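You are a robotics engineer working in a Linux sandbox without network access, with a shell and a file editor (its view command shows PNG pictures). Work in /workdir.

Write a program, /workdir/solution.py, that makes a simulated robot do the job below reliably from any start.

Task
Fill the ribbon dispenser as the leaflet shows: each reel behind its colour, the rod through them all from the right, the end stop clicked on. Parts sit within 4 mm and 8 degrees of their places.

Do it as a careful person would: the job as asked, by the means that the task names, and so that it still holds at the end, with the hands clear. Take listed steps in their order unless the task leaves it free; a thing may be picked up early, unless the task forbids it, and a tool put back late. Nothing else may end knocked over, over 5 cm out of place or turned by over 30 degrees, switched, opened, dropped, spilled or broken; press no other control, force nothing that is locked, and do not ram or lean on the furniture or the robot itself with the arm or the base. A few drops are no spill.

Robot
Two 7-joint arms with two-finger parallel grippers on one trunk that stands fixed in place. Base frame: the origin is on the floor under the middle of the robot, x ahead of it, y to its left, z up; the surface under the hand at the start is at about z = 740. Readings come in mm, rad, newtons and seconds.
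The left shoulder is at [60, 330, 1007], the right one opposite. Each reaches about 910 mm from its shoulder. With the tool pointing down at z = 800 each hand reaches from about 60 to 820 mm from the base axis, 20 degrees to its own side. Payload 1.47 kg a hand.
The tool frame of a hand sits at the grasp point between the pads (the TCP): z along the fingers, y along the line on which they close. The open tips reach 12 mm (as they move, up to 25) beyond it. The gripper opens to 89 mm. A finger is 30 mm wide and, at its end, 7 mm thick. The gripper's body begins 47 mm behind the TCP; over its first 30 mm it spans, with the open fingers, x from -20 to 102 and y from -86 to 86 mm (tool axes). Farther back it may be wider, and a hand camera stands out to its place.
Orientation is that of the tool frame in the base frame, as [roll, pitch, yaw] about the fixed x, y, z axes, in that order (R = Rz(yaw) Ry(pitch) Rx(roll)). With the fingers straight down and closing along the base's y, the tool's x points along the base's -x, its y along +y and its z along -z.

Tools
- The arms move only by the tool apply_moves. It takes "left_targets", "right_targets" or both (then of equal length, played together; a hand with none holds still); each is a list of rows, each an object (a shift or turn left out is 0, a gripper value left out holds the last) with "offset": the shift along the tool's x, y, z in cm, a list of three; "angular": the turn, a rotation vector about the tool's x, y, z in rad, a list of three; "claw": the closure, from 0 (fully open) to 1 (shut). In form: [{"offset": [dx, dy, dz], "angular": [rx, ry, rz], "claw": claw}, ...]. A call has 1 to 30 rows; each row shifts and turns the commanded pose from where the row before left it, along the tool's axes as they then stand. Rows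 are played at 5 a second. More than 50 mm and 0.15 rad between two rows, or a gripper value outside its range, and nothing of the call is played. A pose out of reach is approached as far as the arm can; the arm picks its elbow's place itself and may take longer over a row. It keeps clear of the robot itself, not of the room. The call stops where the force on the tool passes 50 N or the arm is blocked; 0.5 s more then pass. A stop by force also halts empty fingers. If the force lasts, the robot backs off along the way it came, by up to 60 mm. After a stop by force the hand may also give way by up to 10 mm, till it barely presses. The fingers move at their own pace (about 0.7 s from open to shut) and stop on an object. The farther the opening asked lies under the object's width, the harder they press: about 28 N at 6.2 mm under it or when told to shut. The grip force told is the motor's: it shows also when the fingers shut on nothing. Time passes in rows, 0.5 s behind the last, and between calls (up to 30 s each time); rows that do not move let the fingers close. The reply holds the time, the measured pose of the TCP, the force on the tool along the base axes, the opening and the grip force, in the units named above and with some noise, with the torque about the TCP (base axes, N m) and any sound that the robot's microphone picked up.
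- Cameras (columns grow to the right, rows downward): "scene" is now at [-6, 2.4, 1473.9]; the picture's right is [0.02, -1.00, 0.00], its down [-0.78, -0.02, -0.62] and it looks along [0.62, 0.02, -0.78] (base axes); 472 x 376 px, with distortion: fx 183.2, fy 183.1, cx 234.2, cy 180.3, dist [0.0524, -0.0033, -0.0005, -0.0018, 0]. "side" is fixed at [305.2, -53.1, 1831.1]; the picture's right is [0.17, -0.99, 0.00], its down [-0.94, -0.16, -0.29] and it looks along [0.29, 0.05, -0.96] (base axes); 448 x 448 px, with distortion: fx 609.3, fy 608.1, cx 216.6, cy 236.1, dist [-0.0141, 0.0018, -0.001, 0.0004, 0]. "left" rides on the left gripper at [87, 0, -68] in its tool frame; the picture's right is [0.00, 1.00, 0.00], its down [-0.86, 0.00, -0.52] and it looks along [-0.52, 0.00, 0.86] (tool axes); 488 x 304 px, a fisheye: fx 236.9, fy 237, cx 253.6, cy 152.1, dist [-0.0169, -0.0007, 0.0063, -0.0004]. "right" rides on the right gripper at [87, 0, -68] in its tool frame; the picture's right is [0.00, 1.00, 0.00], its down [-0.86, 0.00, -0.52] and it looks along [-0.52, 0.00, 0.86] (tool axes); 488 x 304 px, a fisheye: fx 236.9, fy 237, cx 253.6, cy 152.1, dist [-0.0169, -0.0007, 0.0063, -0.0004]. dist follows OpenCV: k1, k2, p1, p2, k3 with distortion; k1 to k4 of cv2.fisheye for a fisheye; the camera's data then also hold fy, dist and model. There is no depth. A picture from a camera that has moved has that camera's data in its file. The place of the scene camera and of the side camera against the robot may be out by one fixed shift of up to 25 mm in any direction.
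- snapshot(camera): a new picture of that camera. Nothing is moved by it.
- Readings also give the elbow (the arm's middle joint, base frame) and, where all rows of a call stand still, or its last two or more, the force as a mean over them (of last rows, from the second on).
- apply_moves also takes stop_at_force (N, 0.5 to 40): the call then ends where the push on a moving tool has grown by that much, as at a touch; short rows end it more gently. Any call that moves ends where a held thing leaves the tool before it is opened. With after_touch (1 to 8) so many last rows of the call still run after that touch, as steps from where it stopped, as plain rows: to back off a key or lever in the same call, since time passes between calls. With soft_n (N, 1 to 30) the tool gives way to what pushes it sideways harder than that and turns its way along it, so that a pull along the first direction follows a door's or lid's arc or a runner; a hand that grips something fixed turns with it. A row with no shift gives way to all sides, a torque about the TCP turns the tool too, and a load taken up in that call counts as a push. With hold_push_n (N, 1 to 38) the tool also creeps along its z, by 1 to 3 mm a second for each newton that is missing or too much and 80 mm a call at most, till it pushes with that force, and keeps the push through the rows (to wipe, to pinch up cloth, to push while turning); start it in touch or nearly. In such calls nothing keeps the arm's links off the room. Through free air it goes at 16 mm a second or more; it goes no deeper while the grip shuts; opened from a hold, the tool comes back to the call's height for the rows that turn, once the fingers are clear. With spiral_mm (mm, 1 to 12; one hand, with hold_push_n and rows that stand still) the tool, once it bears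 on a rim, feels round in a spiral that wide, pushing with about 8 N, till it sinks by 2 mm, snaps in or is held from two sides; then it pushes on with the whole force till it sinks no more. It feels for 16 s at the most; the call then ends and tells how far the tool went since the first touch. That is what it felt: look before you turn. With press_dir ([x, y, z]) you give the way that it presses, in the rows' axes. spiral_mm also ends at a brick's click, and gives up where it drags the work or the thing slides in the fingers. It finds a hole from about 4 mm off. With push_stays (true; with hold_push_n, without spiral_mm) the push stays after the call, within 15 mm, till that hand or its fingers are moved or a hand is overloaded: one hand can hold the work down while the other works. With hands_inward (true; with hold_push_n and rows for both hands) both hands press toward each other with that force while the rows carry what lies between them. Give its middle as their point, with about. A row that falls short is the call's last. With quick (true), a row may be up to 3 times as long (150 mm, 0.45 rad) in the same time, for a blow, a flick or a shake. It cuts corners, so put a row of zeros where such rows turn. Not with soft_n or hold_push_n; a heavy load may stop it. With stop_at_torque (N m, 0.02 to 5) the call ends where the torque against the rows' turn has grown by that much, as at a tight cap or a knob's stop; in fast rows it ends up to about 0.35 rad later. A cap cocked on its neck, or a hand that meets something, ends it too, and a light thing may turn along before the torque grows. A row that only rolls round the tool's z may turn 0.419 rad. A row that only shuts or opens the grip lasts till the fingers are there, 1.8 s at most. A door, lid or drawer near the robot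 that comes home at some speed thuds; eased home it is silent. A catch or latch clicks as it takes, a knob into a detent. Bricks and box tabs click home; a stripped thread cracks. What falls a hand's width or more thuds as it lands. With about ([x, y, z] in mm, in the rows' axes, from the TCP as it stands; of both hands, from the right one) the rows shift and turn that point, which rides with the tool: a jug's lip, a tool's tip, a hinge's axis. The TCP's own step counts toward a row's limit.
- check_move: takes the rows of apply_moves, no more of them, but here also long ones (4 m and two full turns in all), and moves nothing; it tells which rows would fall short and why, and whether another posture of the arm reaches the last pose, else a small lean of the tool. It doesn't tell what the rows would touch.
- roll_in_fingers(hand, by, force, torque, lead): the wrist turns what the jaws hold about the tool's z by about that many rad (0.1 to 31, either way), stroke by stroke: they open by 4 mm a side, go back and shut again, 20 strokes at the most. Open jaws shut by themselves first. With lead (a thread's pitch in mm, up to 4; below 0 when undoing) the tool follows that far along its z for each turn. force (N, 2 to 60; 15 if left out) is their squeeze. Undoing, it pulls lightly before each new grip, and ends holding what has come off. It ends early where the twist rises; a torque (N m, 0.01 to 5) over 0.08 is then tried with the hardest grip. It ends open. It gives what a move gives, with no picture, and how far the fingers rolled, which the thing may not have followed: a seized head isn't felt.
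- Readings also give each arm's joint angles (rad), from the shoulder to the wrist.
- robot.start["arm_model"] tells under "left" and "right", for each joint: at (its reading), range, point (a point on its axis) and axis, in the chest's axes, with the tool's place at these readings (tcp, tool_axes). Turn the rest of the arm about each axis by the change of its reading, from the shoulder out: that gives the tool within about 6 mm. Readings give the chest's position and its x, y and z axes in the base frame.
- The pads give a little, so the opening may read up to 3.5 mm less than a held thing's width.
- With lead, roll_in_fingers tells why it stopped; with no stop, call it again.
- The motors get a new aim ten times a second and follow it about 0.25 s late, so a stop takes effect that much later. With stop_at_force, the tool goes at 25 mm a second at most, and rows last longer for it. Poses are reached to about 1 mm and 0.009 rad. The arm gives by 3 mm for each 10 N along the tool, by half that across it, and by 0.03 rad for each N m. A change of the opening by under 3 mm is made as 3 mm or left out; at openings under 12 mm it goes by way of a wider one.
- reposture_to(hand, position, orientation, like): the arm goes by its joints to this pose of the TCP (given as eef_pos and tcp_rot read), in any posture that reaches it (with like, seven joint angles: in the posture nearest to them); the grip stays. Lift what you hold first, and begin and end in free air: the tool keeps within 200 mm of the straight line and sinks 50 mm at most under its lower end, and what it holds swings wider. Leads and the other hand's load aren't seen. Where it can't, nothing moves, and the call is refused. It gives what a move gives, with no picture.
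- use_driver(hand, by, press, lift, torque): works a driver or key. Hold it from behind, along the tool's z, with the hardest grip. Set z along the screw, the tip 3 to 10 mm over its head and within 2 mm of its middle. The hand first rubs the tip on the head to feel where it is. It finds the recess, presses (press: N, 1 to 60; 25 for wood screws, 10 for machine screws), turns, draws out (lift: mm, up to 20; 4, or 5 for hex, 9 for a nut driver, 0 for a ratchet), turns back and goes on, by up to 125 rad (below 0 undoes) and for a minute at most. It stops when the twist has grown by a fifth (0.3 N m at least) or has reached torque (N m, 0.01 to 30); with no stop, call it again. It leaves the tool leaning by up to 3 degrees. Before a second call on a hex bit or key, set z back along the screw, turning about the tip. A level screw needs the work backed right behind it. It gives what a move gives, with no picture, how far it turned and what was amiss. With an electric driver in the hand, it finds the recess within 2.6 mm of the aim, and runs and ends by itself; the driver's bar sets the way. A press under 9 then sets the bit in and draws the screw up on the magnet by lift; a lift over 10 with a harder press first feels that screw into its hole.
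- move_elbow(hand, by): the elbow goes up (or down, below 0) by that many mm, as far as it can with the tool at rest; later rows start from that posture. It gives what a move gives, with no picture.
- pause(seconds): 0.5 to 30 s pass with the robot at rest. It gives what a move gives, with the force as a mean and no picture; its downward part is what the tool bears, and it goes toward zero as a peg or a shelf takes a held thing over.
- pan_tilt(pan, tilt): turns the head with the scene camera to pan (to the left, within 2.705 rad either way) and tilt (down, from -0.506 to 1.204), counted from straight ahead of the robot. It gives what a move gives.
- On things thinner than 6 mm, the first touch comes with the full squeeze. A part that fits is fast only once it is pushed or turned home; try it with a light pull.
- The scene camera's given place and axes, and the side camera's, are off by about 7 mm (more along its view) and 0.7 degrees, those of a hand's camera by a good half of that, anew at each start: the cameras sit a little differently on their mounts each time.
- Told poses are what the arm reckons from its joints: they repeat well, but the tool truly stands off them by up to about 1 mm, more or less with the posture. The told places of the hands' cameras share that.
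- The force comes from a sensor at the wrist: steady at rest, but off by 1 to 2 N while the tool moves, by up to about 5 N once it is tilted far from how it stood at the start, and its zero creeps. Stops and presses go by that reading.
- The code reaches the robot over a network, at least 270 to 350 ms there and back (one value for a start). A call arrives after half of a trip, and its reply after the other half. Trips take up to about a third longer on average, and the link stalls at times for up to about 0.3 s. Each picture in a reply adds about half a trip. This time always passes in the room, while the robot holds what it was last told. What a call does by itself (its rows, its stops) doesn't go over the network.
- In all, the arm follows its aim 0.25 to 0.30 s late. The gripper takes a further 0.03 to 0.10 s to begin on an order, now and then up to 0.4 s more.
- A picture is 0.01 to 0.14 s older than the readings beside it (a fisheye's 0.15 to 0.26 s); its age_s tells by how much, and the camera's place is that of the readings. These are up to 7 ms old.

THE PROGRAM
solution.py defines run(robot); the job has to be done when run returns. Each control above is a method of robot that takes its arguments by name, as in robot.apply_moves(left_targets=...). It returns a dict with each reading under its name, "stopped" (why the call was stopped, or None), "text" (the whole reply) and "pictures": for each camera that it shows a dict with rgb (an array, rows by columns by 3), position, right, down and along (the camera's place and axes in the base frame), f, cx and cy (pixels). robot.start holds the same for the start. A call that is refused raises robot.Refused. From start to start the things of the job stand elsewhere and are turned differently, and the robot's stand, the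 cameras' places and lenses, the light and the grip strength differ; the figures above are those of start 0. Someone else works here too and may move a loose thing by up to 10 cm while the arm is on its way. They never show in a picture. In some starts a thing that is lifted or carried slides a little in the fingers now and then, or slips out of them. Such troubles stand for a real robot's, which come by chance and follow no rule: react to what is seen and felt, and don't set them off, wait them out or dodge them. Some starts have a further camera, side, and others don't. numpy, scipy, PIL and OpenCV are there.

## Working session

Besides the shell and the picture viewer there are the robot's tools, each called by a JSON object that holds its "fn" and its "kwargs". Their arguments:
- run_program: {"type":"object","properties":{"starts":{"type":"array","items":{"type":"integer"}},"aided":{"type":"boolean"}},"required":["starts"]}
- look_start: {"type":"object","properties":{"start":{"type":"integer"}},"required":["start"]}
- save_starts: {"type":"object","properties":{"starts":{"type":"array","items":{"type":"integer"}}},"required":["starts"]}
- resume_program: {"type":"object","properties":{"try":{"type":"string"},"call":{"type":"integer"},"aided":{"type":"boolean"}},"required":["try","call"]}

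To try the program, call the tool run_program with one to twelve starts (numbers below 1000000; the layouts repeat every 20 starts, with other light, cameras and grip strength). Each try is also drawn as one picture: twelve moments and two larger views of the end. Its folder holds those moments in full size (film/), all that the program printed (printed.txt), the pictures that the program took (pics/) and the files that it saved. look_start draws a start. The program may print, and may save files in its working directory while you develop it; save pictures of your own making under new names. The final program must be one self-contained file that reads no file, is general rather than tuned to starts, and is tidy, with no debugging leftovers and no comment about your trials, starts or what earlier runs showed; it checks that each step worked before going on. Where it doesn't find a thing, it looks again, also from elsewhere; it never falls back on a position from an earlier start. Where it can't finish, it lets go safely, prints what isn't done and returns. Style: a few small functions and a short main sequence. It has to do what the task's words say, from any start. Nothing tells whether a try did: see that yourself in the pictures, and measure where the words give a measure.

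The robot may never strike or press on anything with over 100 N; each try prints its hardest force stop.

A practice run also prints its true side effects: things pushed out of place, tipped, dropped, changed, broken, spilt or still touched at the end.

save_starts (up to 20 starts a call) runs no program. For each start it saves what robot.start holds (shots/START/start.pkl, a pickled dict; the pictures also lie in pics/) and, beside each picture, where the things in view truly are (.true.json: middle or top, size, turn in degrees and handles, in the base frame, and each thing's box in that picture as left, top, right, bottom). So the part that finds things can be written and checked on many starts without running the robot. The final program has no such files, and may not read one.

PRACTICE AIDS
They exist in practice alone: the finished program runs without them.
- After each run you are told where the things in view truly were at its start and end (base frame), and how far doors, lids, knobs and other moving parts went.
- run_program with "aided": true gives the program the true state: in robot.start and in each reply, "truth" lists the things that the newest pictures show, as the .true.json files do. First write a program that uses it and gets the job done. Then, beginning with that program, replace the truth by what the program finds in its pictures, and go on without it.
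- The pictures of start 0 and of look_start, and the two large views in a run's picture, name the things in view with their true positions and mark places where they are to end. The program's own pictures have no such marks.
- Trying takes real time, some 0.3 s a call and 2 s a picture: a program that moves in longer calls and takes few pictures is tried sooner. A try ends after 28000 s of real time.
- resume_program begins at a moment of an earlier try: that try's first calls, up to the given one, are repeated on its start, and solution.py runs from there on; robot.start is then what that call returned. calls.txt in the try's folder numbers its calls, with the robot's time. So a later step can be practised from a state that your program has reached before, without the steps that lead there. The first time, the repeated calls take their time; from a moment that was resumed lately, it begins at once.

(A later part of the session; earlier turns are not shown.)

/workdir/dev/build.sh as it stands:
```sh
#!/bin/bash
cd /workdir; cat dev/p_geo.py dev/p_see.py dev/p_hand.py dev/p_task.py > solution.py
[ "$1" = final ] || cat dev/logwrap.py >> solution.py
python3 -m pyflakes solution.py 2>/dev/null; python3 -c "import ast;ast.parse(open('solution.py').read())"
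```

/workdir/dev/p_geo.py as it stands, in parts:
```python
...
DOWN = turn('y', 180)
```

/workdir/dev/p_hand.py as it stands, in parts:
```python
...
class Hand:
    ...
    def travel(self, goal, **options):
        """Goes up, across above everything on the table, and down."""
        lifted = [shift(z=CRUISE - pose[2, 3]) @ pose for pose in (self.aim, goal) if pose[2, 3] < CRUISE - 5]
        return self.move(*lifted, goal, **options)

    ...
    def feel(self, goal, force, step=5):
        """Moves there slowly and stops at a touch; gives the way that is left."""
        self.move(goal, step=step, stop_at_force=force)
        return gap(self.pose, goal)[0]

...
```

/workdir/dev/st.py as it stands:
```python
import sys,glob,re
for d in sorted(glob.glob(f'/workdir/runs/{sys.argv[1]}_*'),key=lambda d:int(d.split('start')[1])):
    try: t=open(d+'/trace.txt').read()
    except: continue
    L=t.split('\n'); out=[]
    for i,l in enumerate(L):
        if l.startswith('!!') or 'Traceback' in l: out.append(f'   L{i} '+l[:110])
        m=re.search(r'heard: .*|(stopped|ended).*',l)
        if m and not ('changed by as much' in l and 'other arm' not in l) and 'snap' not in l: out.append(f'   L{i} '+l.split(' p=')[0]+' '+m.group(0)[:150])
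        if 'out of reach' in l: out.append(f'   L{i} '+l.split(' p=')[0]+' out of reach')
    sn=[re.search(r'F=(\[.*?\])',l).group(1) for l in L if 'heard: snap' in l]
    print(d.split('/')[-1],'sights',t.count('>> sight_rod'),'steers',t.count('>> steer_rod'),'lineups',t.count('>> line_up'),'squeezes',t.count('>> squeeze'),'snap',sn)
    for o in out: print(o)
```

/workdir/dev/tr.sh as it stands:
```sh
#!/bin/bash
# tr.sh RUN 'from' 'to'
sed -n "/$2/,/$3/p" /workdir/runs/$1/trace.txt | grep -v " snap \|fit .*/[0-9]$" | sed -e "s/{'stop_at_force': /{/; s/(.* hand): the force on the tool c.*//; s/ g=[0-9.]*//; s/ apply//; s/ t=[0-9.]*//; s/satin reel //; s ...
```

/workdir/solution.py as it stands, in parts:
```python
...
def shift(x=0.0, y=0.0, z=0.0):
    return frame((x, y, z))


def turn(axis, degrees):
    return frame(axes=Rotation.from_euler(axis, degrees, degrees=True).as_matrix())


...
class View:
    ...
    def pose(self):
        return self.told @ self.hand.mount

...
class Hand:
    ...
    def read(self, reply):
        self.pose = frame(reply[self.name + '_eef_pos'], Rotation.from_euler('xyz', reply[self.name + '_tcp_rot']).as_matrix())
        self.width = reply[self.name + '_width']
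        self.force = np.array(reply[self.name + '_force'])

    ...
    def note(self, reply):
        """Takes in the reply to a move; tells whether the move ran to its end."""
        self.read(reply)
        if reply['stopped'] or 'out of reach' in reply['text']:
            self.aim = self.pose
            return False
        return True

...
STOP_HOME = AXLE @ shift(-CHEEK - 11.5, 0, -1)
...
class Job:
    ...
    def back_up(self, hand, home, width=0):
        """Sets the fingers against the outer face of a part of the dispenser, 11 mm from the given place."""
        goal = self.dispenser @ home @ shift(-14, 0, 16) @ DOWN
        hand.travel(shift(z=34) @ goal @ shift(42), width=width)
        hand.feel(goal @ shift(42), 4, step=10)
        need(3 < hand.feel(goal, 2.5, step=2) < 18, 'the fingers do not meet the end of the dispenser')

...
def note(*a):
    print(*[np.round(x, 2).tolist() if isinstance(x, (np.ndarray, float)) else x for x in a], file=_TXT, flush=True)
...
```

```bash
cd /workdir; python3 dev/st.py 017; dev/tr.sh 017_start82 '>> slide_stop_on' 'XXXX' | grep -v "fit " | tail -75
```

```text
017_start72 sights 1 steers 1 lineups 7 squeezes 1 snap ['[-4.3, 25.8, 7.2]']
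017_start73 sights 1 steers 1 lineups 7 squeezes 1 snap ['[-8.1, 38.6, 9.0]']
   L55 !! FAILED in carry the dispenser has been moved
017_start74 sights 1 steers 1 lineups 7 squeezes 1 snap ['[-3.8, 31.5, 7.8]']
   L80 !! FAILED in calibrate the left camera does not see the strip steadily
017_start75 sights 1 steers 1 lineups 7 squeezes 1 snap ['[-7.8, 35.4, 9.4]']
017_start76 sights 1 steers 1 lineups 7 squeezes 1 snap ['[-2.7, 24.9, 5.6]']
   L46 !! FAILED in reach_for the dispenser is no longer where it was
017_start77 sights 1 steers 1 lineups 7 squeezes 1 snap ['[-2.4, 23.2, 5.8]']
017_start78 sights 1 steers 1 lineups 7 squeezes 1 snap ['[-2.2, 20.0, 4.2]']
017_start79 sights 1 steers 1 lineups 7 squeezes 1 snap ['[-9.7, 41.7, 13.0]']
017_start80 sights 1 steers 1 lineups 7 squeezes 1 snap ['[-11.7, 45.1, 11.9]']
017_start81 sights 1 steers 1 lineups 7 squeezes 1 snap ['[0.2, 0.0, 0.0]']
017_start82 sights 1 steers 1 lineups 7 squeezes 2 snap ['[-6.9, 25.6, 8.5]']
   L551 #268 t=506.2 apply l[4] stopped in row 2 (left hand): the force on the tool passed its limit at 51 N (the readings are from after the stop); the commanded pose is now the mea
   L559 !! FAILED in cap the end stop has not clicked on
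017_start83 sights 1 steers 1 lineups 7 squeezes 1 snap ['[-9.5, 40.2, 10.8]']
>> inspect left
#239 l[3] p=[533.2, -15.6, 930] F=[0, 0.5, -0.1] w=22.0  
>> line_up left end stop
   ~ end stop [541, 77, 825] -177.0
#241 l[8] p=[540.6, 84.3, 843.3] F=[-0.3, 0.1, 0.3] w=22.0  
   ~ end stop [541, 78, 800] -177.0
#243 l[4] p=[540.7, 85.5, 818.9] F=[-0.1, -0.1, 0.6] w=22.0  
#244 l[3] p=[540.9, 85, 818.1] F=[0, 0.3, 0.2] w=22.0  
#246 l[3] p=[541.3, 85.1, 819.2] F=[0.1, 0.5, 0.1] w=22.0  
   ~ end stop [542, 54, 800] -173.0
#248 l[13] p=[541.4, 61.7, 819] F=[0, 0.9, -0.4] w=22.0 {3} stopped in row 11 
#249 l[1] p=[541.7, 61.6, 819] F=[0, -0.2, 0.3] w=35.5  
#250 l[6] p=[540.9, 89.5, 819.7] F=[0, 0.1, 0.5] w=35.5  
>> back_up left
#251 l[7] p=[541.1, 111.1, 849.5] F=[-0.3, 0.2, 0.3] w=0.0  
#252 l[6] p=[540.7, 111.1, 815.3] F=[-0.1, 0, 0.1] w=0.0 {4} 
#253 l[23] p=[540.8, 80.1, 815.6] F=[-0.2, 0.9, 0.5] w=0.0 {2.5} stopped in row 18 
>> squeeze
#254 l[4] p=[540.9, 80, 815.6] F=[-0.7, 3.6, 1] w=0.0 r[4] p=[538.3, -174.1, 815] F=[-0.9, -2.5, 0.3] w=0.0 g=22.1  
#255 l[4] p=[541, 80, 815.6] F=[-0.7, 6.2, 1.9] w=0.0 r[4] p=[538.2, -174, 815.1] F=[-0.7, -5.1, 0.5] w=0.0 g=21.7  
#256 l[4] p=[541.4, 79.9, 815.8] F=[-3, 9.3, 3.4] w=0.0 r[4] p=[538.1, -174, 815.1] F=[-1.1, -7.8, 1.1] w=0.0 g=22.1  
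#257 l[4] p=[541.4, 79.9, 815.7] F=[-4.6, 13.3, 5] w=0.0 r[4] p=[538.2, -173.9, 815.1] F=[-2.4, -12, 2.2] w=0.0 g=22.3  
#258 l[4] p=[541.4, 79.9, 815.7] F=[-4.6, 15.8, 5.6] w=0.0 r[4] p=[538.2, -173.9, 815.1] F=[-3.6, -14.5, 3.2] w=0.0 g=22.1  
#259 l[4] p=[541.4, 79.8, 815.7] F=[-5.2, 18.7, 6.5] w=0.0 r[4] p=[538.2, -173.8, 815.1] F=[-2.5, -17, 3.1] w=0.0 g=21.3  
#260 l[4] p=[541.5, 79.8, 815.7] F=[-5.7, 21.2, 7.2] w=0.0 r[4] p=[538.2, -173.8, 815.2] F=[-3.5, -19.8, 4] w=0.0 g=22.8  
#261 l[4] p=[541.5, 79.7, 815.8] F=[-6.3, 23.8, 7.9] w=0.0 r[4] p=[538.2, -173.7, 815.2] F=[-4.7, -22.4, 4.8] w=0.0 g=22.2  
#262 l[4] p=[541.6, 79.7, 815.8] F=[-9, 27.1, 9.6] w=0.0 r[4] p=[538.2, -173.7, 815.2] F=[-5.7, -25.1, 5.5] w=0.0 g=22.6  
#263 l[4] p=[541.7, 79.6, 815.9] F=[-9.8, 31.2, 10.9] w=0.0 r[4] p=[538.2, -173.6, 815.2] F=[-4.6, -27.8, 5.3] w=0.0 g=21.8  
#264 l[4] p=[541.8, 79.6, 815.9] F=[-10.3, 33.8, 11.4] w=0.0 r[4] p=[538.4, -173.4, 815.4] F=[-6.4, -31.7, 6.5] w=0.0 g=22.2  
#265 l[4] p=[541.9, 79.6, 816] F=[-10.6, 36.4, 12.2] w=0.0 r[4] p=[538.4, -173.4, 815.4] F=[-7.5, -34.5, 7.2] w=0.0 g=22.1  
#266 l[4] p=[541.8, 79.6, 815.8] F=[-11.3, 39.1, 12.6] w=0.0 r[4] p=[538.3, -173.3, 815.4] F=[-6.5, -37.2, 7.2] w=0.0 g=21.7  
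#267 l[4] p=[542, 79.6, 815.9] F=[-14.7, 42.6, 16.2] w=0.0 r[4] p=[538.3, -173.2, 815.5] F=[-7.3, -39.8, 7.6] w=0.0 g=22.6  
#268 l[4] p=[542.8, 80, 815.2] F=[-0.5, 1.3, 0.7] w=0.0 r[4] p=[538.8, -173.9, 814.6] F=[-0.7, -1.3, 0.3] w=0.0 g=22.6  stops so f
#269 l[18] p=[542.7, 112.1, 817] F=[0, 0.6, 0.1] w=0.0 r[18] p=[537.7, -206.2, 816.1] F=[-0.3, 0.5, -0.1] w=0.0 g=22.7  stops so f
#270 l[4] p=[542.6, 119.3, 817.1] F=[-0.1, 0.1, 0.3] w=0.0  stops so far: 1, the hardest at 51 N
#271 l[6] p=[542.1, 119.6, 901.2] F=[-0.3, 0.2, 0.3] w=0.0  stops so far: 1, the hardest at 51 N
#272 r[4] p=[537, -213.3, 816] F=[-0.4, 0.5, -0.1] w=0.0  stops so far: 1, the hardest at 51 N
#273 r[6] p=[537.1, -213.5, 901.2] F=[-0.4, 0.1, -0.2] w=0.0  stops so far: 1, the hardest at 51 N
#274 r[6] p=[500.8, -341, 989.6] F=[-0.4, 0.1, -0.3] w=0.0  stops so far: 1, the hardest at 51 N
#275 r[1] p=[499.9, -340.4, 990.1] F=[-0.3, 0.3, -0.4] w=88.8  stops so far: 1, the hardest at 51 N
!! FAILED in cap the end stop has not clicked on
#276 l[9] p=[500.2, 340.6, 989.3] F=[-0.5, -0.1, 0.5] w=0.0  stops so far: 1, the hardest at 51 N
#277 l[1] p=[500.3, 340.4, 989.3] F=[-0.4, -0.2, 0.5] w=88.8  stops so far: 1, the hardest at 51 N
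>> park
>> cap
>> inspect left
#278 l[15] p=[532.7, -14.4, 929] F=[-0.1, -0.1, 0.3] w=88.8  stops so far: 1, the hardest at 51 N
>> back_up right
#280 r[9] p=[538.3, -200.7, 849.3] F=[-0.8, 0.5, 0.1] w=0.0  stops so far: 1, the hardest at 51 N
#281 r[6] p=[538.2, -200.2, 815.1] F=[-0.7, 0.2, -0.1] w=0.0 {4} stops so far: 1, the hardest at 51 N
#282 r[23] p=[538.9, -171.3, 815] F=[-0.2, -0.6, -0.1] w=0.0 {2.5} stops so far: 1, the hardest at 51 N stopped in row 17 
>> back_up left
#283 l[8] p=[542.4, 112.8, 848.8] F=[0, 0.2, 0.6] w=0.0  stops so far: 1, the hardest at 51 N
#284 l[6] p=[542.5, 112.7, 814.6] F=[-0.4, 0, 0.2] w=0.0 {4} stops so far: 1, the hardest at 51 N
#285 l[23] p=[542.3, 82.5, 814.6] F=[-0.3, 1.6, 0.2] w=0.0 {2.5} stops so far: 1, the hardest at 51 N stopped in row 17 
>> squeeze
#286 l[4] p=[542.4, 82.6, 814.6] F=[-0.6, 3.7, 0.8] w=0.0 r[4] p=[539, -171.5, 815] F=[-1.1, -3.7, 0.3] w=0.0 g=21.9  stops so far
#287 l[4] p=[542.6, 82.6, 814.6] F=[-0.8, 6.4, 1.4] w=0.0 r[4] p=[539, -171.4, 815] F=[-0.5, -6.2, 0.2] w=0.0 g=21.9  stops so far
#288 l[4] p=[542.8, 82.5, 814.6] F=[-1.1, 8.7, 1.9] w=0.0 r[4] p=[539.1, -171.4, 815] F=[-1.3, -8.8, 1] w=0.0 g=22.2  stops so far
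#289 l[4] p=[543, 82.5, 814.4] F=[-1.8, 12.4, 3.2] w=0.0 r[4] p=[539.1, -171.3, 815] F=[-2.4, -11.5, 1.8] w=0.0 g=21.7  stops so f
#290 l[4] p=[543, 82.4, 814.4] F=[-2.5, 15, 4.2] w=0.0 r[4] p=[539.1, -171.3, 815.1] F=[-2, -15.3, 1.9] w=0.0 g=21.9  stops so far
#291 l[4] p=[543.2, 82.4, 814.4] F=[-5.1, 18.4, 6.2] w=0.0 r[4] p=[539.1, -171.3, 815.1] F=[-3, -18, 2.5] w=0.0 g=22.3  stops so f
#292 l[4] p=[543.4, 82.3, 814.4] F=[-5.7, 20.9, 6.8] w=0.0 r[4] p=[539.1, -171.3, 815.1] F=[-4.1, -20.6, 3.3] w=0.0 g=21.6  stops 
#293 l[4] p=[543.5, 82.2, 814.5] F=[-6.2, 24, 7.5] w=0.0 r[4] p=[539.1, -171.2, 815.2] F=[-5.4, -23.3, 3.9] w=0.0 g=22.1  stops so
#295 l[12] p=[542.1, 82.8, 813.8] F=[0, 0.4, 0] w=0.0 r[12] p=[539.1, -171.3, 815] F=[-0.2, -0.5, -0.3] w=0.0 g=21.9  stops so far
#296 l[4] p=[542.7, 89.8, 813.6] F=[-0.2, 0.4, -0.1] w=0.0  stops so far: 1, the hardest at 51 N
#297 l[6] p=[541.8, 89.8, 899.2] F=[-0.7, 0.2, 0.2] w=0.0  stops so far: 1, the hardest at 51 N
#298 r[4] p=[538.5, -178.3, 815] F=[-0.5, 0.3, -0.2] w=0.0  stops so far: 1, the hardest at 51 N
#299 r[6] p=[538.5, -178.6, 899.7] F=[-0.6, -0.2, -0.2] w=0.0  stops so far: 1, the hardest at 51 N
#300 r[7] p=[500, -340.2, 989.7] F=[-0.2, 0.1, -0.4] w=0.0  stops so far: 1, the hardest at 51 N
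#301 r[1] p=[500, -340.1, 989.6] F=[-0.2, 0.1, -0.4] w=88.8  stops so far: 1, the hardest at 51 N
>> inspect left
#302 l[6] p=[532.5, -14.4, 930.3] F=[-0.2, 0.4, 0.2] w=0.0  stops so far: 1, the hardest at 51 N
#304 l[12] p=[500.2, 340, 989.7] F=[-0.3, 0, 0.1] w=0.0  stops so far: 1, the hardest at 51 N
#305 l[1] p=[500.3, 339.8, 989.8] F=[-0.4, -0.1, 0] w=88.8  stops so far: 1, the hardest at 51 N
```

```bash
cd /workdir; for r in 013 014 015 016 017; do python3 dev/st.py $r | grep "snap \['" | sed -e 's/sights.*snap//; s/_start/:/' | tr -d "' " | tr '\n' ' '; echo; done; ls runs/017_start82; grep -n "" runs/017_start82/calls.txt | sed -n '254,258p' | cut -c1-600
```

```text
013:14[[-2.4,43.0,8.2]] 013:15[[-5.1,35.3,6.4]] 013:16[[-4.3,20.9,5.1]] 013:17[[-1.3,20.5,3.1]] 013:18[[-7.1,32.1,7.2]] 013:39[[-4.1,17.6,5.9]] 013:44[[-4.5,31.7,7.2]] 013:45[[-1.1,28.7,4.8]] 013:51[[-1.3,22.4,1.5]] 
014:12[[-6.6,23.8,5.0]] 014:13[[8.1,24.2,0.5]] 014:33[[-4.8,27.0,7.2]] 014:40[[-3.7,22.4,5.9]] 014:41[[-8.8,30.0,9.3]] 014:42[[-9.0,33.6,10.5]] 014:43[[-5.1,31.2,6.3]] 014:46[[-8.0,35.8,11.3]] 014:47[[-9.4,44.2,13.7]] 014:48[[-0.7,26.0,4.2]] 014:49[[-2.7,18.1,3.6]] 014:50[[-4.5,29.8,7.4]] 
015:12[[-2.3,23.4,2.9]] 015:48[[7.6,18.7,-0.2]] 015:52[[-7.2,36.9,10.8]] 015:53[[-15.5,26.0,9.7]] 015:54[[-2.5,35.8,6.3]] 015:55[[-7.3,41.6,11.9]] 015:56[[-7.1,34.5,9.8]] 015:57[[-10.9,42.9,14.4]] 015:59[[-5.3,42.7,10.1]] 015:64[[-4.4,17.6,5.1]] 015:65[[-3.5,30.2,6.6]] 
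016:53[[-5.3,24.3,6.8]] 016:58[[-0.6,14.7,2.8]] 016:60[[-4.8,21.6,6.5]] 016:61[[-7.2,30.4,8.9]] 016:62[[-3.5,20.3,5.7]] 016:63[[-2.9,19.7,5.5]] 016:66[[-2.2,18.9,4.9]] 016:67[[-3.7,26.9,7.4]] 016:68[[-2.6,32.8,6.9]] 016:69[[-2.8,20.4,4.7]] 016:70[[-4.5,26.1,7.2]] 016:71[[-2.6,22.0,2.2]] 
017:72[[-4.3,25.8,7.2]] 017:73[[-8.1,38.6,9.0]] 017:74[[-3.8,31.5,7.8]] 017:75[[-7.8,35.4,9.4]] 017:76[[-2.7,24.9,5.6]] 017:77[[-2.4,23.2,5.8]] 017:78[[-2.2,20.0,4.2]] 017:79[[-9.7,41.7,13.0]] 017:80[[-11.7,45.1,11.9]] 017:81[[0.2,0.0,0.0]] 017:82[[-6.9,25.6,8.5]] 017:83[[-9.5,40.2,10.8]] 
calls.txt
film
film.png
log.pkl
pics
printed.txt
solution.py
trace.txt
254:254 483.4 s apply_moves
255:255 485.1 s apply_moves
256:256 486.7 s apply_moves
257:257 488.4 s apply_moves
258:258 490.0 s apply_moves
```

```bash
cd /workdir; cat dev/res.sh; sed -n '/>> line_up left end stop/,$p' runs/017_start80/trace.txt | sed -e "s/(left hand): the force.*//" | cut -c1-170 | head -40
```

```text
#!/bin/bash
# res.sh RUN CALL 'code'
cd /workdir; dev/build.sh
cat >> solution.py <<F

def _run(robot):
    import re
    def PP(s):
        a=list(map(float,s.replace('|','').split())); return frame(a[:3],Rotation.from_euler('xyz',a[3:],degrees=True).as_matrix())
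    job=Job(robot); hs={'left':job.left,'right':job.right}
    t=open('/workdir/runs/$1/trace.txt').read().split('\n#%d ' % ($2+1))[0]
    for h,m in re.findall(r'>> calibrate (\w+).*?calibrate \(.*?\) [\d.]+ \((.*?)\)',t,re.S): hs[h].mount=PP(m)
    job.dispenser=standing(PP(re.findall(r'fit dispenser \((.*?)\)',t)[-1]))
    L=_pk.load(open('/workdir/runs/$1/log.pkl','rb'))
    job.views=[View(e['pic'],hs[e['cam']]) for e in L[:6]]; job.covered=covered_cells(job.views); job.barred=barred_cells(job.covered)
    $3
F
>> line_up left end stop
   ~ end stop [562.0, 115.0, 824.0] -180.0
#243 t=473.5 apply l[8] p=[561.7, 124.2, 843.1] F=[0.3, -0.2, 0.5] w=21.8 g=28.0  
#244 snap left -> pic 76 line_up left end stop
    fit end stop (561.8 115.7 824.9 | 0.11 0.03 -90.16) 0.82/46
    fit end stop (561.8 115.7 824.9 | 0.11 0.05 -90.17) 0.82/46
    fit dispenser (552.8 -7.8 740.0 | 0.00 0.00 -91.21) 0.37/11
   ~ end stop [562.0, 115.0, 799.0] 180.0
#245 t=476.0 apply l[4] p=[562.1, 124.0, 817.5] F=[0.3, -0.2, 0.6] w=21.8 g=27.8  
#246 snap left -> pic 77 line_up left end stop
    fit end stop (562.3 114.7 798.5 | 0.07 -0.17 -89.35) 0.89/50
    fit end stop (562.3 114.7 798.4 | 0.07 -0.16 -89.38) 0.93/52
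    fit dispenser (555.0 -6.9 740.0 | 0.00 0.00 -89.47) 0.23/7
#247 t=478.2 apply l[3] p=[562.0, 125.0, 818.7] F=[-0.1, -0.1, 0.4] w=21.8 g=28.3  
#248 snap left -> pic 78 line_up left end stop
    fit end stop (562.1 115.1 798.9 | 0.18 -0.35 -89.05) 0.84/47
    fit end stop (562.1 115.1 798.9 | 0.18 -0.32 -89.07) 0.82/46
    fit dispenser (555.1 -7.1 740.0 | 0.00 0.00 -89.43) 0.27/8
#249 t=480.4 apply l[3] p=[561.9, 124.9, 819.7] F=[-0.2, -0.2, 0.2] w=21.8 g=28.0  
#250 t=481.9 apply l[3] p=[563.5, 126.5, 819.3] F=[0.0, -0.4, 0.3] w=21.8 g=28.3  
#251 t=483.4 apply l[3] p=[562.6, 125.4, 820.1] F=[0.1, -0.2, 0.0] w=21.8 g=27.3  
#252 snap left -> pic 79 line_up left end stop
    fit end stop (563.0 115.7 800.0 | 0.18 -0.46 -88.77) 0.89/49
    fit end stop (563.0 116.0 800.3 | 0.18 -0.44 -88.77) 0.87/48
    fit dispenser (555.3 -6.6 740.0 | 0.00 0.00 -89.49) 0.30/9
   ~ end stop [562.0, 93.0, 801.0] -173.0
#253 t=487.1 apply l[13] p=[562.1, 102.5, 820.1] F=[-0.1, -0.1, -0.3] w=21.8 g=27.3 {'stop_at_force': 3} stopped in row 10 
#254 t=488.4 apply l[1] p=[562.1, 102.9, 821.2] F=[0.0, -0.1, 0.1] w=35.5 g=0.1  
#255 t=490.4 apply l[6] p=[562.5, 131.1, 820.8] F=[0.0, -0.1, 0.4] w=35.5 g=0.0  
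>> back_up left
#256 t=492.8 apply l[7] p=[562.7, 150.5, 849.6] F=[0.0, -0.2, 0.6] w=0.0 g=22.5  
#257 t=495.5 apply l[6] p=[562.8, 150.6, 815.3] F=[0.4, 0.1, 0.3] w=0.0 g=22.6 {'stop_at_force': 4} 
#258 t=500.3 apply l[24] p=[563.0, 118.3, 815.1] F=[0.4, 0.4, 0.5] w=0.0 g=22.3 {'stop_at_force': 2.5} stopped in row 19 
>> squeeze
#259 t=502.1 apply l[4] p=[563.3, 118.2, 815.1] F=[0.0, 2.8, 0.5] w=0.0 g=22.3 r[4] p=[564.2, -135.6, 818.4] F=[-0.6, -3.5, 0.7] w=0.0 g=21.9  
#260 t=503.8 apply l[4] p=[564.2, 118.3, 814.9] F=[-0.5, 5.4, 1.0] w=0.0 g=22.0 r[4] p=[564.4, -135.5, 818.4] F=[-1.0, -6.0, 1.5] w=0.0 g=21.5  
#261 t=505.6 apply l[4] p=[564.3, 118.2, 814.9] F=[-1.0, 8.1, 1.7] w=0.0 g=22.0 r[4] p=[565.0, -135.7, 818.6] F=[-1.5, -8.6, 2.0] w=0.0 g=22.4  
#262 t=507.2 apply l[4] p=[564.3, 118.1, 814.9] F=[-0.6, 11.6, 1.7] w=0.0 g=21.8 r[4] p=[565.0, -135.6, 818.6] F=[-2.9, -11.3, 3.1] w=0.0 g=22.8  
#263 t=508.9 apply l[4] p=[564.3, 118.0, 815.0] F=[-1.6, 14.1, 2.6] w=0.0 g=21.6 r[4] p=[565.0, -135.5, 818.7] F=[-4.0, -15.1, 4.2] w=0.0 g=22.1  
#264 t=510.6 apply l[4] p=[564.4, 118.0, 815.0] F=[-2.5, 16.8, 3.3] w=0.0 g=21.6 r[4] p=[565.0, -135.5, 818.7] F=[-4.9, -17.6, 5.0] w=0.0 g=22.3  
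```

```bash
cd /workdir; cp solution.py dev/sol_017.py; cat > dev/sq.sh <<'EOS'
#!/bin/bash
# sq.sh file-with-body
cd /workdir; dev/build.sh
cat >> solution.py <<F

def _run(robot):
    job=Job(robot); L,R=job.hands
    tr={t['name']:t for t in robot.start.get('truth',[])}
    note([(k,v['centre'],v['yaw']) for k,v in tr.items() if 'disp' in k or 'stop' in k])
    job.dispenser=shift($2)@turn('z',$3)
    def show(reply):
        out=[]
        for h in job.hands:
            F=np.array(reply[h.name+'_force'])-zero[h.name][0]; M=np.array(reply[h.name+'_torque'])-zero[h.name][1]
            h.read(reply); rv=np.degrees(Rotation.from_matrix(h.pose[:3,:3]@rot0[h.name].T).as_rotvec())
            r=np.cross(F,M)/max(1,F@F)*1000; r=r+F*(-15*h.side-r[1])/(F[1] if abs(F[1])>.5 else 1)
            out.append('%s F=%s at=%s rot=%s'%(h.name[0],np.round(F,1).tolist(),np.round(h.pose[:3,3]+r,1).tolist(),np.round(rv,1).tolist()))
        note('   %%',*out,'SNAP' if 'snap' in reply['text'] else '')
    def tare():
        rep=robot.pause(seconds=0.6)
        for h in job.hands:
            h.read(rep); zero[h.name]=(np.array(rep[h.name+'_force']),np.array(rep[h.name+'_torque'])); rot0[h.name]=h.pose[:3,:3]
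    zero={}; rot0={}
$(sed 's/^/    /' $1)
F
EOS
chmod +x dev/sq.sh; cat > dev/x1.py <<'EOF'
tare()
job.back_up(L, STOP_HOME)
rot0['left']=L.pose[:3,:3]
n=0
while n<22:
    rows=[{'offset':[-0.22,0,0]}]+[{'offset':[0,0,0]}]*3
    rep=robot.apply_moves(left_targets=rows,right_targets=rows); show(rep); n+=1
    if 'snap' in rep['text'] or rep['stopped']: break
if not rep['stopped']:
    rows=[{'offset':[0.22,0,0]}]*n+[{'offset':[0,0,0]}]*3
    robot.apply_moves(left_targets=rows,right_targets=rows)
EOF
dev/sq.sh dev/x1.py "555.3,-7.2,740" -89.9; tail -32 solution.py | head -12
```

```text
    finally:
        _pk.dump(_LOG, open('log.pkl', 'wb')); _TXT.close()

def _run(robot):
    job=Job(robot); L,R=job.hands
    tr={t['name']:t for t in robot.start.get('truth',[])}
    note([(k,v['centre'],v['yaw']) for k,v in tr.items() if 'disp' in k or 'stop' in k])
    job.dispenser=shift(555.3,-7.2,740)@turn('z',-89.9)
    def show(reply):
        out=[]
        for h in job.hands:
            F=np.array(reply[h.name+'_force'])-zero[h.name][0]; M=np.array(reply[h.name+'_torque'])-zero[h.name][1]
```

{"fn": "resume_program", "kwargs": {"try": "017_start80", "call": 255, "aided": true}}

```text
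start 80: the program ran to its end; ended at 532 s after 20 calls; force stops 0; side effects: ribbon cap is still touched; picture: runs/018_start80/film.png
truly, at the start (base frame, mm): ribbon dispenser middle [623.0, 28.0, 780.0], turned -15.0 degrees; pink satin reel middle [655.0, 303.0, 775.0], turned 58.0 degrees; yellow satin reel middle [626.0, 256.0, 775.0], turned 58.0 degrees; red satin reel middle [597.0, 209.0, 775.0], turned 58.0 degrees; purple satin reel middle [651.0, -145.0, 775.0], turned 86.0 degrees; green satin reel middle [647.0, -200.0, 775.0], turned 86.0 degrees; blue satin reel middle [643.0, -255.0, 775.0], turned 86.0 degrees; dispenser rod middle [418.0, -178.0, 768.0], turned -14.0 degrees; end stop middle [464.0, 134.0, 759.0], turned -178.0 degrees; rod rest middle [419.0, -172.0, 755.0], turned -104.0 degrees; cap rest middle [465.0, 134.0, 746.0], turned -87.0 degrees; reel holder middle [647.0, -200.0, 746.0], turned -94.0 degrees; reel holder middle [626.0, 256.0, 746.0], turned -122.0 degrees
truly, at the end (base frame, mm): ribbon dispenser middle [559.0, -8.0, 780.0], turned -90.0 degrees; pink satin reel middle [566.0, 33.0, 798.0], turned 0.0 degrees; yellow satin reel middle [566.0, 7.0, 798.0], turned 0.0 degrees; red satin reel middle [566.0, 59.0, 798.0], turned -180.0 degrees; purple satin reel middle [567.0, -73.0, 798.0], turned 0.0 degrees; green satin reel middle [567.0, -19.0, 798.0], turned 0.0 degrees; blue satin reel middle [567.0, -45.0, 798.0], turned 0.0 degrees; dispenser rod middle [566.0, -13.0, 799.0], turned 0.0 degrees; end stop middle [565.0, 92.0, 799.0], turned -180.0 degrees; cap rest middle [465.0, 134.0, 746.0], turned -87.0 degrees; reel holder middle [648.0, -200.0, 746.0], turned -94.0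 degrees; rod rest middle [419.0, -172.0, 755.0], turned -104.0 degrees; reel holder middle [625.0, 257.0, 746.0], turned -122.0 degrees; leaflet middle [881.0, 70.0, 873.0], turned -98.0 degrees; tissue paper pack middle [595.0, -560.0, 752.0], turned -93.0 degrees
```

```bash
cd /workdir; grep -v "^#.*l\[4\].*r\[4\]" runs/018_start80/trace.txt | cut -c1-220
```

```text
[('ribbon dispenser', [556.0, -7.0, 780.0], -90.0), ('dispenser rod', [563.0, -13.0, 799.0], 1.0), ('end stop', [562.0, 94.0, 799.0], -179.0)]
   ~ ribbon dispenser [556.0, -7.0, 780.0] -90.0
   ~ pink satin reel [563.0, 33.0, 798.0] 0.0
   ~ yellow satin reel [563.0, 7.0, 798.0] 0.0
   ~ red satin reel [563.0, 59.0, 798.0] -180.0
   ~ purple satin reel [563.0, -72.0, 798.0] 0.0
   ~ green satin reel [563.0, -19.0, 798.0] 0.0
   ~ blue satin reel [563.0, -45.0, 798.0] 0.0
   ~ dispenser rod [563.0, -13.0, 799.0] 1.0
   ~ end stop [562.0, 94.0, 799.0] -179.0
#1 t=491.9 pause {'seconds': 0.6} 
>> back_up left
#2 t=494.2 apply l[7] p=[562.9, 148.6, 849.0] F=[0.3, -0.5, 0.4] w=0.0 g=22.4  
#3 t=496.9 apply l[6] p=[563.2, 148.2, 814.9] F=[-0.3, -0.3, 0.3] w=0.0 g=22.8 {'stop_at_force': 4} 
#4 t=501.3 apply l[23] p=[563.4, 118.4, 814.1] F=[0.3, 0.4, 0.4] w=0.0 g=21.8 {'stop_at_force': 2.5} stopped in row 18 (left hand): the force on the tool changed by as much as was asked; the commanded pose now lies on th
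   %% l F=[-0.4, 2.9, 0.0] at=[565.8, 103.1, 793.1] rot=[0.2, 0.1, 0.1] r F=[-0.7, -3.1, 0.7] at=[565.3, -120.5, 805.9] rot=[-0.1, -0.0, -0.1] 
   %% l F=[-0.1, 5.5, -0.2] at=[563.7, 103.0, 802.4] rot=[0.3, 0.1, 0.3] r F=[-1.0, -5.7, 1.4] at=[565.1, -120.5, 801.6] rot=[-0.3, 0.1, -0.2] 
   %% l F=[-0.3, 9.1, -0.1] at=[563.6, 103.0, 800.4] rot=[0.4, 0.2, 0.3] r F=[-1.7, -8.3, 1.8] at=[565.2, -120.5, 807.3] rot=[-0.4, 0.1, -0.3] 
   %% l F=[-1.9, 12.0, 1.4] at=[564.4, 103.3, 800.0] rot=[0.5, 0.2, 0.4] r F=[-3.1, -11.0, 2.8] at=[565.2, -120.5, 806.9] rot=[-0.5, 0.2, -0.5] 
   %% l F=[-0.9, 13.9, 0.2] at=[564.0, 103.2, 799.1] rot=[0.6, 0.2, 0.6] r F=[-4.3, -14.8, 4.2] at=[564.7, -120.4, 806.1] rot=[-0.6, 0.3, -0.5] 
   %% l F=[-1.4, 16.7, 0.9] at=[563.9, 103.2, 800.9] rot=[0.8, 0.2, 0.7] r F=[-5.1, -17.3, 5.0] at=[564.9, -120.4, 806.0] rot=[-0.7, 0.4, -0.6] 
   %% l F=[-3.3, 19.8, 3.4] at=[564.3, 103.2, 803.3] rot=[0.8, 0.3, 0.7] r F=[-6.0, -19.8, 5.5] at=[564.7, -120.3, 805.9] rot=[-0.7, 0.4, -0.8] 
   %% l F=[-3.3, 21.9, 2.7] at=[564.3, 103.1, 803.0] rot=[1.0, 0.4, 0.8] r F=[-7.0, -22.5, 6.5] at=[565.1, -120.2, 807.3] rot=[-0.9, 0.5, -0.9] 
   %% l F=[-5.0, 24.3, 5.0] at=[564.3, 103.1, 799.4] rot=[1.0, 0.4, 0.9] r F=[-7.5, -25.1, 7.4] at=[564.4, -120.2, 807.7] rot=[-1.0, 0.5, -1.0] 
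   %% l F=[-6.3, 28.4, 6.5] at=[563.7, 103.1, 801.9] rot=[1.2, 0.5, 1.0] r F=[-8.2, -27.7, 8.1] at=[564.3, -120.1, 807.8] rot=[-1.1, 0.6, -1.1] 
   %% l F=[-7.3, 30.9, 7.3] at=[563.9, 103.0, 801.8] rot=[1.3, 0.6, 1.1] r F=[-9.3, -31.5, 9.1] at=[564.4, -120.0, 807.7] rot=[-1.3, 0.7, -1.3] 
   %% l F=[-6.2, 33.3, 7.3] at=[563.6, 103.0, 802.6] rot=[1.4, 0.6, 1.3] r F=[-10.2, -34.1, 10.0] at=[564.9, -120.0, 808.0] rot=[-1.4, 0.7, -1.4] 
   %% l F=[-7.3, 35.9, 7.9] at=[563.9, 103.0, 803.0] rot=[1.5, 0.7, 1.5] r F=[-10.8, -36.5, 10.7] at=[565.0, -119.9, 807.9] rot=[-1.5, 0.8, -1.6] 
   %% l F=[-8.5, 38.6, 9.1] at=[564.1, 103.0, 803.3] rot=[1.6, 0.7, 1.6] r F=[-11.2, -39.0, 11.2] at=[564.9, -119.8, 807.5] rot=[-1.5, 0.8, -1.6] 
   ~ purple satin reel [567.0, -73.0, 798.0] 0.0
   ~ dispenser rod [568.0, -13.0, 799.0] 0.0
   ~ end stop [567.0, 92.0, 799.0] -180.0
   %% l F=[-5.6, 40.9, 8.8] at=[567.4, 102.5, 803.9] rot=[1.6, 0.4, 1.9] r F=[-5.5, -39.7, 8.8] at=[568.1, -119.4, 807.5] rot=[-1.5, 0.5, -2.0] SNAP
#20 t=531.7 apply l[18] p=[562.8, 118.1, 815.1] F=[0.3, 0.2, 0.5] w=0.0 g=23.0 r[18] p=[564.7, -135.7, 818.2] F=[0.0, -0.4, -0.1] w=0.0 g=22.8  
```

```bash
cd /workdir; cat > dev/x2.py <<'EOF'
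tare()
job.back_up(L, STOP_HOME)
rot0['left']=L.pose[:3,:3]
n=0; tot={h.name:np.zeros(3) for h in job.hands}
while n<22:
    rows={}
    for h in job.hands:
        f=h.pose[:3,:3].T@(h.force-zero[h.name][0])
        st=np.array([-2.2,0.7*f[1],0.7*f[2]]); tot[h.name]+=st
        rows[h.name+'_targets']=[{'offset':(st/10).tolist()}]+[{'offset':[0,0,0]}]*3
    rep=robot.apply_moves(**rows); show(rep); n+=1
    if 'snap' in rep['text'] or rep['stopped']: break
note(tot)
if not rep['stopped']:
    rep=robot.apply_moves(**{h+'_targets':[{'offset':(-t/10/n).tolist()}]*n+[{'offset':[0,0,0]}]*3 for h,t in tot.items()}); show(rep)
EOF
dev/sq.sh dev/x2.py "555.3,-7.2,740" -89.9
```

```text
(no output)
```

{"fn": "resume_program", "kwargs": {"try": "017_start80", "call": 255, "aided": true}}

```text
start 80: the program ran to its end; ended at 524 s after 16 calls; force stops 0; side effects: ribbon cap is still touched; picture: runs/019_start80/film.png
truly, at the start (base frame, mm): ribbon dispenser middle [623.0, 28.0, 780.0], turned -15.0 degrees; pink satin reel middle [655.0, 303.0, 775.0], turned 58.0 degrees; yellow satin reel middle [626.0, 256.0, 775.0], turned 58.0 degrees; red satin reel middle [597.0, 209.0, 775.0], turned 58.0 degrees; purple satin reel middle [651.0, -145.0, 775.0], turned 86.0 degrees; green satin reel middle [647.0, -200.0, 775.0], turned 86.0 degrees; blue satin reel middle [643.0, -255.0, 775.0], turned 86.0 degrees; dispenser rod middle [418.0, -178.0, 768.0], turned -14.0 degrees; end stop middle [464.0, 134.0, 759.0], turned -178.0 degrees; rod rest middle [419.0, -172.0, 755.0], turned -104.0 degrees; cap rest middle [465.0, 134.0, 746.0], turned -87.0 degrees; reel holder middle [647.0, -200.0, 746.0], turned -94.0 degrees; reel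 holder middle [626.0, 256.0, 746.0], turned -122.0 degrees
truly, at the end (base frame, mm): ribbon dispenser middle [556.0, -7.0, 780.0], turned -90.0 degrees; pink satin reel middle [563.0, 33.0, 798.0], turned 0.0 degrees; yellow satin reel middle [563.0, 7.0, 798.0], turned 0.0 degrees; red satin reel middle [563.0, 59.0, 798.0], turned -180.0 degrees; purple satin reel middle [563.0, -72.0, 798.0], turned 0.0 degrees; green satin reel middle [563.0, -19.0, 798.0], turned 0.0 degrees; blue satin reel middle [563.0, -45.0, 798.0], turned 0.0 degrees; dispenser rod middle [563.0, -13.0, 799.0], turned 0.0 degrees; end stop middle [562.0, 92.0, 799.0], turned -179.0 degrees; cap rest middle [465.0, 134.0, 746.0], turned -87.0 degrees; reel holder middle [648.0, -200.0, 746.0], turned -94.0 degrees; rod rest middle [419.0, -172.0, 755.0], turned -104.0 degrees; reel holder middle [625.0, 257.0, 746.0], turned -122.0 degrees; leaflet middle [881.0, 70.0, 873.0], turned -98.0 degrees; tissue paper pack middle [595.0, -560.0, 752.0], turned -93.0 degrees
```

```bash
cd /workdir; grep -v "^#.*l\[4\].*r\[4\]\|satin" runs/019_start80/trace.txt | cut -c1-200
```

```text
[('ribbon dispenser', [556.0, -7.0, 780.0], -90.0), ('dispenser rod', [563.0, -13.0, 799.0], 1.0), ('end stop', [562.0, 94.0, 799.0], -179.0)]
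   ~ ribbon dispenser [556.0, -7.0, 780.0] -90.0
   ~ dispenser rod [563.0, -13.0, 799.0] 1.0
   ~ end stop [562.0, 94.0, 799.0] -179.0
#1 t=491.9 pause {'seconds': 0.6} 
>> back_up left
#2 t=494.2 apply l[7] p=[562.8, 148.8, 849.1] F=[0.1, 0.0, 0.3] w=0.0 g=22.4  
#3 t=496.9 apply l[6] p=[563.1, 148.9, 814.6] F=[-0.1, -0.3, 0.2] w=0.0 g=23.2 {'stop_at_force': 4} 
#4 t=501.3 apply l[23] p=[563.1, 118.3, 815.0] F=[0.2, 0.3, 0.3] w=0.0 g=21.7 {'stop_at_force': 2.5} stopped in row 18 (left hand): the force on the tool changed by as much as was asked; the commanded
   %% l F=[-0.4, 3.3, 0.6] at=[562.7, 103.2, 812.6] rot=[0.1, -0.0, 0.1] r F=[-1.0, -3.2, 0.7] at=[569.8, -120.6, 808.0] rot=[-0.2, -0.0, -0.1] 
   %% l F=[-0.3, 5.5, 1.0] at=[563.0, 103.3, 799.4] rot=[0.2, 0.0, 0.3] r F=[0.1, -5.6, 0.6] at=[567.1, -120.5, 809.4] rot=[-0.3, -0.0, -0.2] 
   %% l F=[-0.3, 7.9, 0.0] at=[563.4, 103.3, 802.5] rot=[0.4, 0.0, 0.4] r F=[-0.6, -7.9, 0.1] at=[565.4, -120.4, 808.2] rot=[-0.4, 0.1, -0.3] 
   %% l F=[-0.1, 11.5, 0.0] at=[563.2, 103.1, 802.2] rot=[0.6, 0.0, 0.6] r F=[-0.7, -11.4, 0.8] at=[564.7, -120.4, 807.8] rot=[-0.5, 0.2, -0.5] 
   %% l F=[-0.8, 14.0, 0.6] at=[563.5, 103.1, 801.0] rot=[0.7, 0.1, 0.7] r F=[-0.7, -13.7, 1.3] at=[564.7, -120.3, 807.6] rot=[-0.6, 0.2, -0.6] 
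   %% l F=[-0.9, 16.6, 1.3] at=[563.2, 103.1, 801.8] rot=[0.8, 0.1, 0.8] r F=[-0.2, -15.6, 0.2] at=[563.9, -120.4, 808.1] rot=[-0.8, 0.3, -0.8] 
   %% l F=[-1.2, 19.2, 1.8] at=[563.8, 103.0, 804.0] rot=[0.9, 0.1, 0.9] r F=[-0.4, -18.0, 0.5] at=[564.0, -120.2, 806.4] rot=[-0.9, 0.3, -1.0] 
   %% l F=[0.4, 21.2, 0.4] at=[563.7, 103.0, 803.2] rot=[1.1, 0.1, 1.2] r F=[-0.5, -20.4, 0.9] at=[564.3, -120.1, 808.1] rot=[-1.0, 0.3, -1.1] 
   %% l F=[-1.1, 23.2, 1.1] at=[563.6, 102.9, 799.5] rot=[1.3, 0.2, 1.2] r F=[-0.5, -23.0, 1.0] at=[564.2, -120.0, 808.7] rot=[-1.1, 0.3, -1.3] 
   %% l F=[-1.0, 27.1, 1.9] at=[563.3, 102.9, 802.4] rot=[1.4, 0.2, 1.4] r F=[-1.3, -25.3, 1.0] at=[564.3, -119.9, 809.2] rot=[-1.2, 0.4, -1.3] 
   %% l F=[-1.7, 29.5, 1.6] at=[563.7, 102.9, 805.5] rot=[1.4, 0.3, 1.6] r F=[-0.1, -27.6, 0.5] at=[563.9, -119.3, 808.9] rot=[-1.3, 0.4, -1.6] SNAP
{'left': array([-24.2       ,  -2.34425048,  -3.42500836]), 'right': array([-24.2       ,   2.99379551,  -3.7791535 ])}
#16 t=524.0 apply l[14] p=[563.1, 118.3, 815.1] F=[0.6, 0.3, 0.3] w=0.0 g=22.4 r[14] p=[565.3, -135.4, 818.3] F=[0.0, -0.2, 0.2] w=0.0 g=22.6  
   %% l F=[0.5, 0.6, 0.0] at=[550.6, 103.3, 830.1] rot=[-0.1, 0.0, 0.0] r F=[-0.1, 0.1, 0.1] at=[563.6, -135.7, 822.0] rot=[0.1, 0.0, -0.1] 
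```

```bash
cd /workdir; python3 - <<'EOF'
s=open('dev/x2.py').read()
s=s.replace("job.back_up(L, STOP_HOME)\n","""goal=job.dispenser@STOP_HOME@shift(-14,0,0)@turn('y',-4)@shift(0,0,23)@DOWN
L.travel(shift(z=34)@goal@shift(42),width=0)
L.feel(goal@shift(42),4,step=10)
note(L.feel(goal,2.5,step=2))
""")
open('dev/x3.py','w').write(s)
EOF
dev/sq.sh dev/x3.py "555.3,-7.2,740" -89.9
```

```text
(no output)
```

{"fn": "resume_program", "kwargs": {"try": "017_start80", "call": 255, "aided": true}}

```text
start 80: the program ran to its end; ended at 522 s after 15 calls; force stops 0; side effects: ribbon cap is still touched; picture: runs/020_start80/film.png
truly, at the start (base frame, mm): ribbon dispenser middle [623.0, 28.0, 780.0], turned -15.0 degrees; pink satin reel middle [655.0, 303.0, 775.0], turned 58.0 degrees; yellow satin reel middle [626.0, 256.0, 775.0], turned 58.0 degrees; red satin reel middle [597.0, 209.0, 775.0], turned 58.0 degrees; purple satin reel middle [651.0, -145.0, 775.0], turned 86.0 degrees; green satin reel middle [647.0, -200.0, 775.0], turned 86.0 degrees; blue satin reel middle [643.0, -255.0, 775.0], turned 86.0 degrees; dispenser rod middle [418.0, -178.0, 768.0], turned -14.0 degrees; end stop middle [464.0, 134.0, 759.0], turned -178.0 degrees; rod rest middle [419.0, -172.0, 755.0], turned -104.0 degrees; cap rest middle [465.0, 134.0, 746.0], turned -87.0 degrees; reel holder middle [647.0, -200.0, 746.0], turned -94.0 degrees; reel holder middle [626.0, 256.0, 746.0], turned -122.0 degrees
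truly, at the end (base frame, mm): ribbon dispenser middle [556.0, -7.0, 780.0], turned -90.0 degrees; pink satin reel middle [563.0, 33.0, 798.0], turned 0.0 degrees; yellow satin reel middle [563.0, 7.0, 798.0], turned 0.0 degrees; red satin reel middle [563.0, 59.0, 798.0], turned -180.0 degrees; purple satin reel middle [563.0, -72.0, 798.0], turned 0.0 degrees; green satin reel middle [563.0, -19.0, 798.0], turned 0.0 degrees; blue satin reel middle [563.0, -45.0, 798.0], turned 0.0 degrees; dispenser rod middle [563.0, -13.0, 799.0], turned 0.0 degrees; end stop middle [562.0, 92.0, 799.0], turned -180.0 degrees; cap rest middle [465.0, 134.0, 746.0], turned -87.0 degrees; reel holder middle [648.0, -200.0, 746.0], turned -94.0 degrees; rod rest middle [419.0, -172.0, 755.0], turned -104.0 degrees; reel holder middle [625.0, 257.0, 746.0], turned -122.0 degrees; leaflet middle [881.0, 70.0, 873.0], turned -98.0 degrees; tissue paper pack middle [595.0, -560.0, 752.0], turned -93.0 degrees
```

```bash
cd /workdir; grep -v "^#.*l\[4\].*r\[4\]\|satin" runs/020_start80/trace.txt | cut -c1-140
```

```text
[('ribbon dispenser', [556.0, -7.0, 780.0], -90.0), ('dispenser rod', [563.0, -13.0, 799.0], 1.0), ('end stop', [562.0, 94.0, 799.0], -179.0
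   ~ ribbon dispenser [556.0, -7.0, 780.0] -90.0
   ~ dispenser rod [563.0, -13.0, 799.0] 1.0
   ~ end stop [562.0, 94.0, 799.0] -179.0
#1 t=491.9 pause {'seconds': 0.6} 
#2 t=494.2 apply l[7] p=[562.7, 150.4, 853.1] F=[0.0, 0.0, 0.3] w=0.0 g=23.0  
#3 t=496.9 apply l[6] p=[563.3, 149.6, 819.0] F=[-0.2, -0.2, 0.2] w=0.0 g=23.0 {'stop_at_force': 4} 
#4 t=501.6 apply l[24] p=[563.0, 120.1, 821.0] F=[0.2, 0.7, 0.2] w=0.0 g=22.2 {'stop_at_force': 2.5} stopped in row 19 (left hand): the forc
11.72
   %% l F=[-0.3, 3.5, 0.3] at=[561.5, 105.0, 816.6] rot=[0.1, 0.0, 0.2] r F=[-0.5, -3.1, 0.6] at=[563.3, -120.5, 802.4] rot=[-0.2, -0.0, -0.
   %% l F=[-0.2, 5.5, -0.1] at=[564.1, 104.7, 798.0] rot=[0.3, 0.1, 0.3] r F=[-1.0, -5.7, 1.3] at=[564.6, -120.4, 803.5] rot=[-0.3, 0.1, -0.
   %% l F=[-0.1, 8.2, 0.0] at=[563.7, 104.6, 800.5] rot=[0.5, 0.1, 0.4] r F=[-0.1, -7.7, 0.2] at=[562.9, -120.4, 806.3] rot=[-0.4, 0.1, -0.3
   %% l F=[-0.3, 10.7, 0.2] at=[563.1, 104.5, 800.3] rot=[0.6, 0.1, 0.5] r F=[-0.1, -10.0, 0.4] at=[563.1, -120.3, 804.8] rot=[-0.5, 0.1, -0
   %% l F=[-0.1, 14.4, -0.2] at=[562.9, 104.5, 803.0] rot=[0.9, 0.2, 0.7] r F=[-1.0, -13.7, 1.1] at=[564.0, -120.3, 807.2] rot=[-0.7, 0.2, -
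   %% l F=[-0.1, 16.3, -0.1] at=[563.6, 104.3, 798.6] rot=[1.1, 0.2, 0.8] r F=[-0.1, -15.5, -0.2] at=[563.6, -120.4, 807.1] rot=[-0.8, 0.2, 
   %% l F=[-0.1, 18.7, -0.4] at=[563.2, 104.2, 799.4] rot=[1.3, 0.2, 0.9] r F=[-0.2, -18.0, 0.3] at=[564.4, -120.3, 807.7] rot=[-0.9, 0.3, -
   %% l F=[-0.3, 21.2, -0.1] at=[563.9, 104.2, 800.6] rot=[1.4, 0.2, 1.0] r F=[-0.4, -20.5, 0.9] at=[564.1, -120.2, 808.1] rot=[-1.0, 0.3, -
   %% l F=[-0.7, 23.7, 0.1] at=[563.7, 104.3, 800.9] rot=[1.6, 0.4, 1.1] r F=[-1.5, -23.2, 1.7] at=[564.4, -120.1, 808.9] rot=[-1.1, 0.3, -1
   %% l F=[-0.8, 25.3, -1.1] at=[564.0, 104.1, 798.6] rot=[1.8, 0.4, 1.3] r F=[0.0, -24.2, 0.0] at=[563.6, -119.2, 808.6] rot=[-1.1, 0.4, -1
{'left': array([-22.        ,  -0.56860634,  -3.64687626]), 'right': array([-22.        ,   2.666406  ,  -3.52430421])}
#15 t=522.2 apply l[13] p=[564.0, 119.9, 821.1] F=[-0.1, 0.9, 0.2] w=0.0 g=21.9 r[13] p=[564.6, -135.9, 817.3] F=[0.1, -0.1, 0.3] w=0.0 g=22
   %% l F=[-0.2, 1.2, -0.1] at=[559.5, 104.9, 811.4] rot=[0.0, 0.1, -0.0] r F=[0.0, 0.2, 0.2] at=[562.6, -136.1, 825.1] rot=[0.1, 0.0, 0.0] 
```

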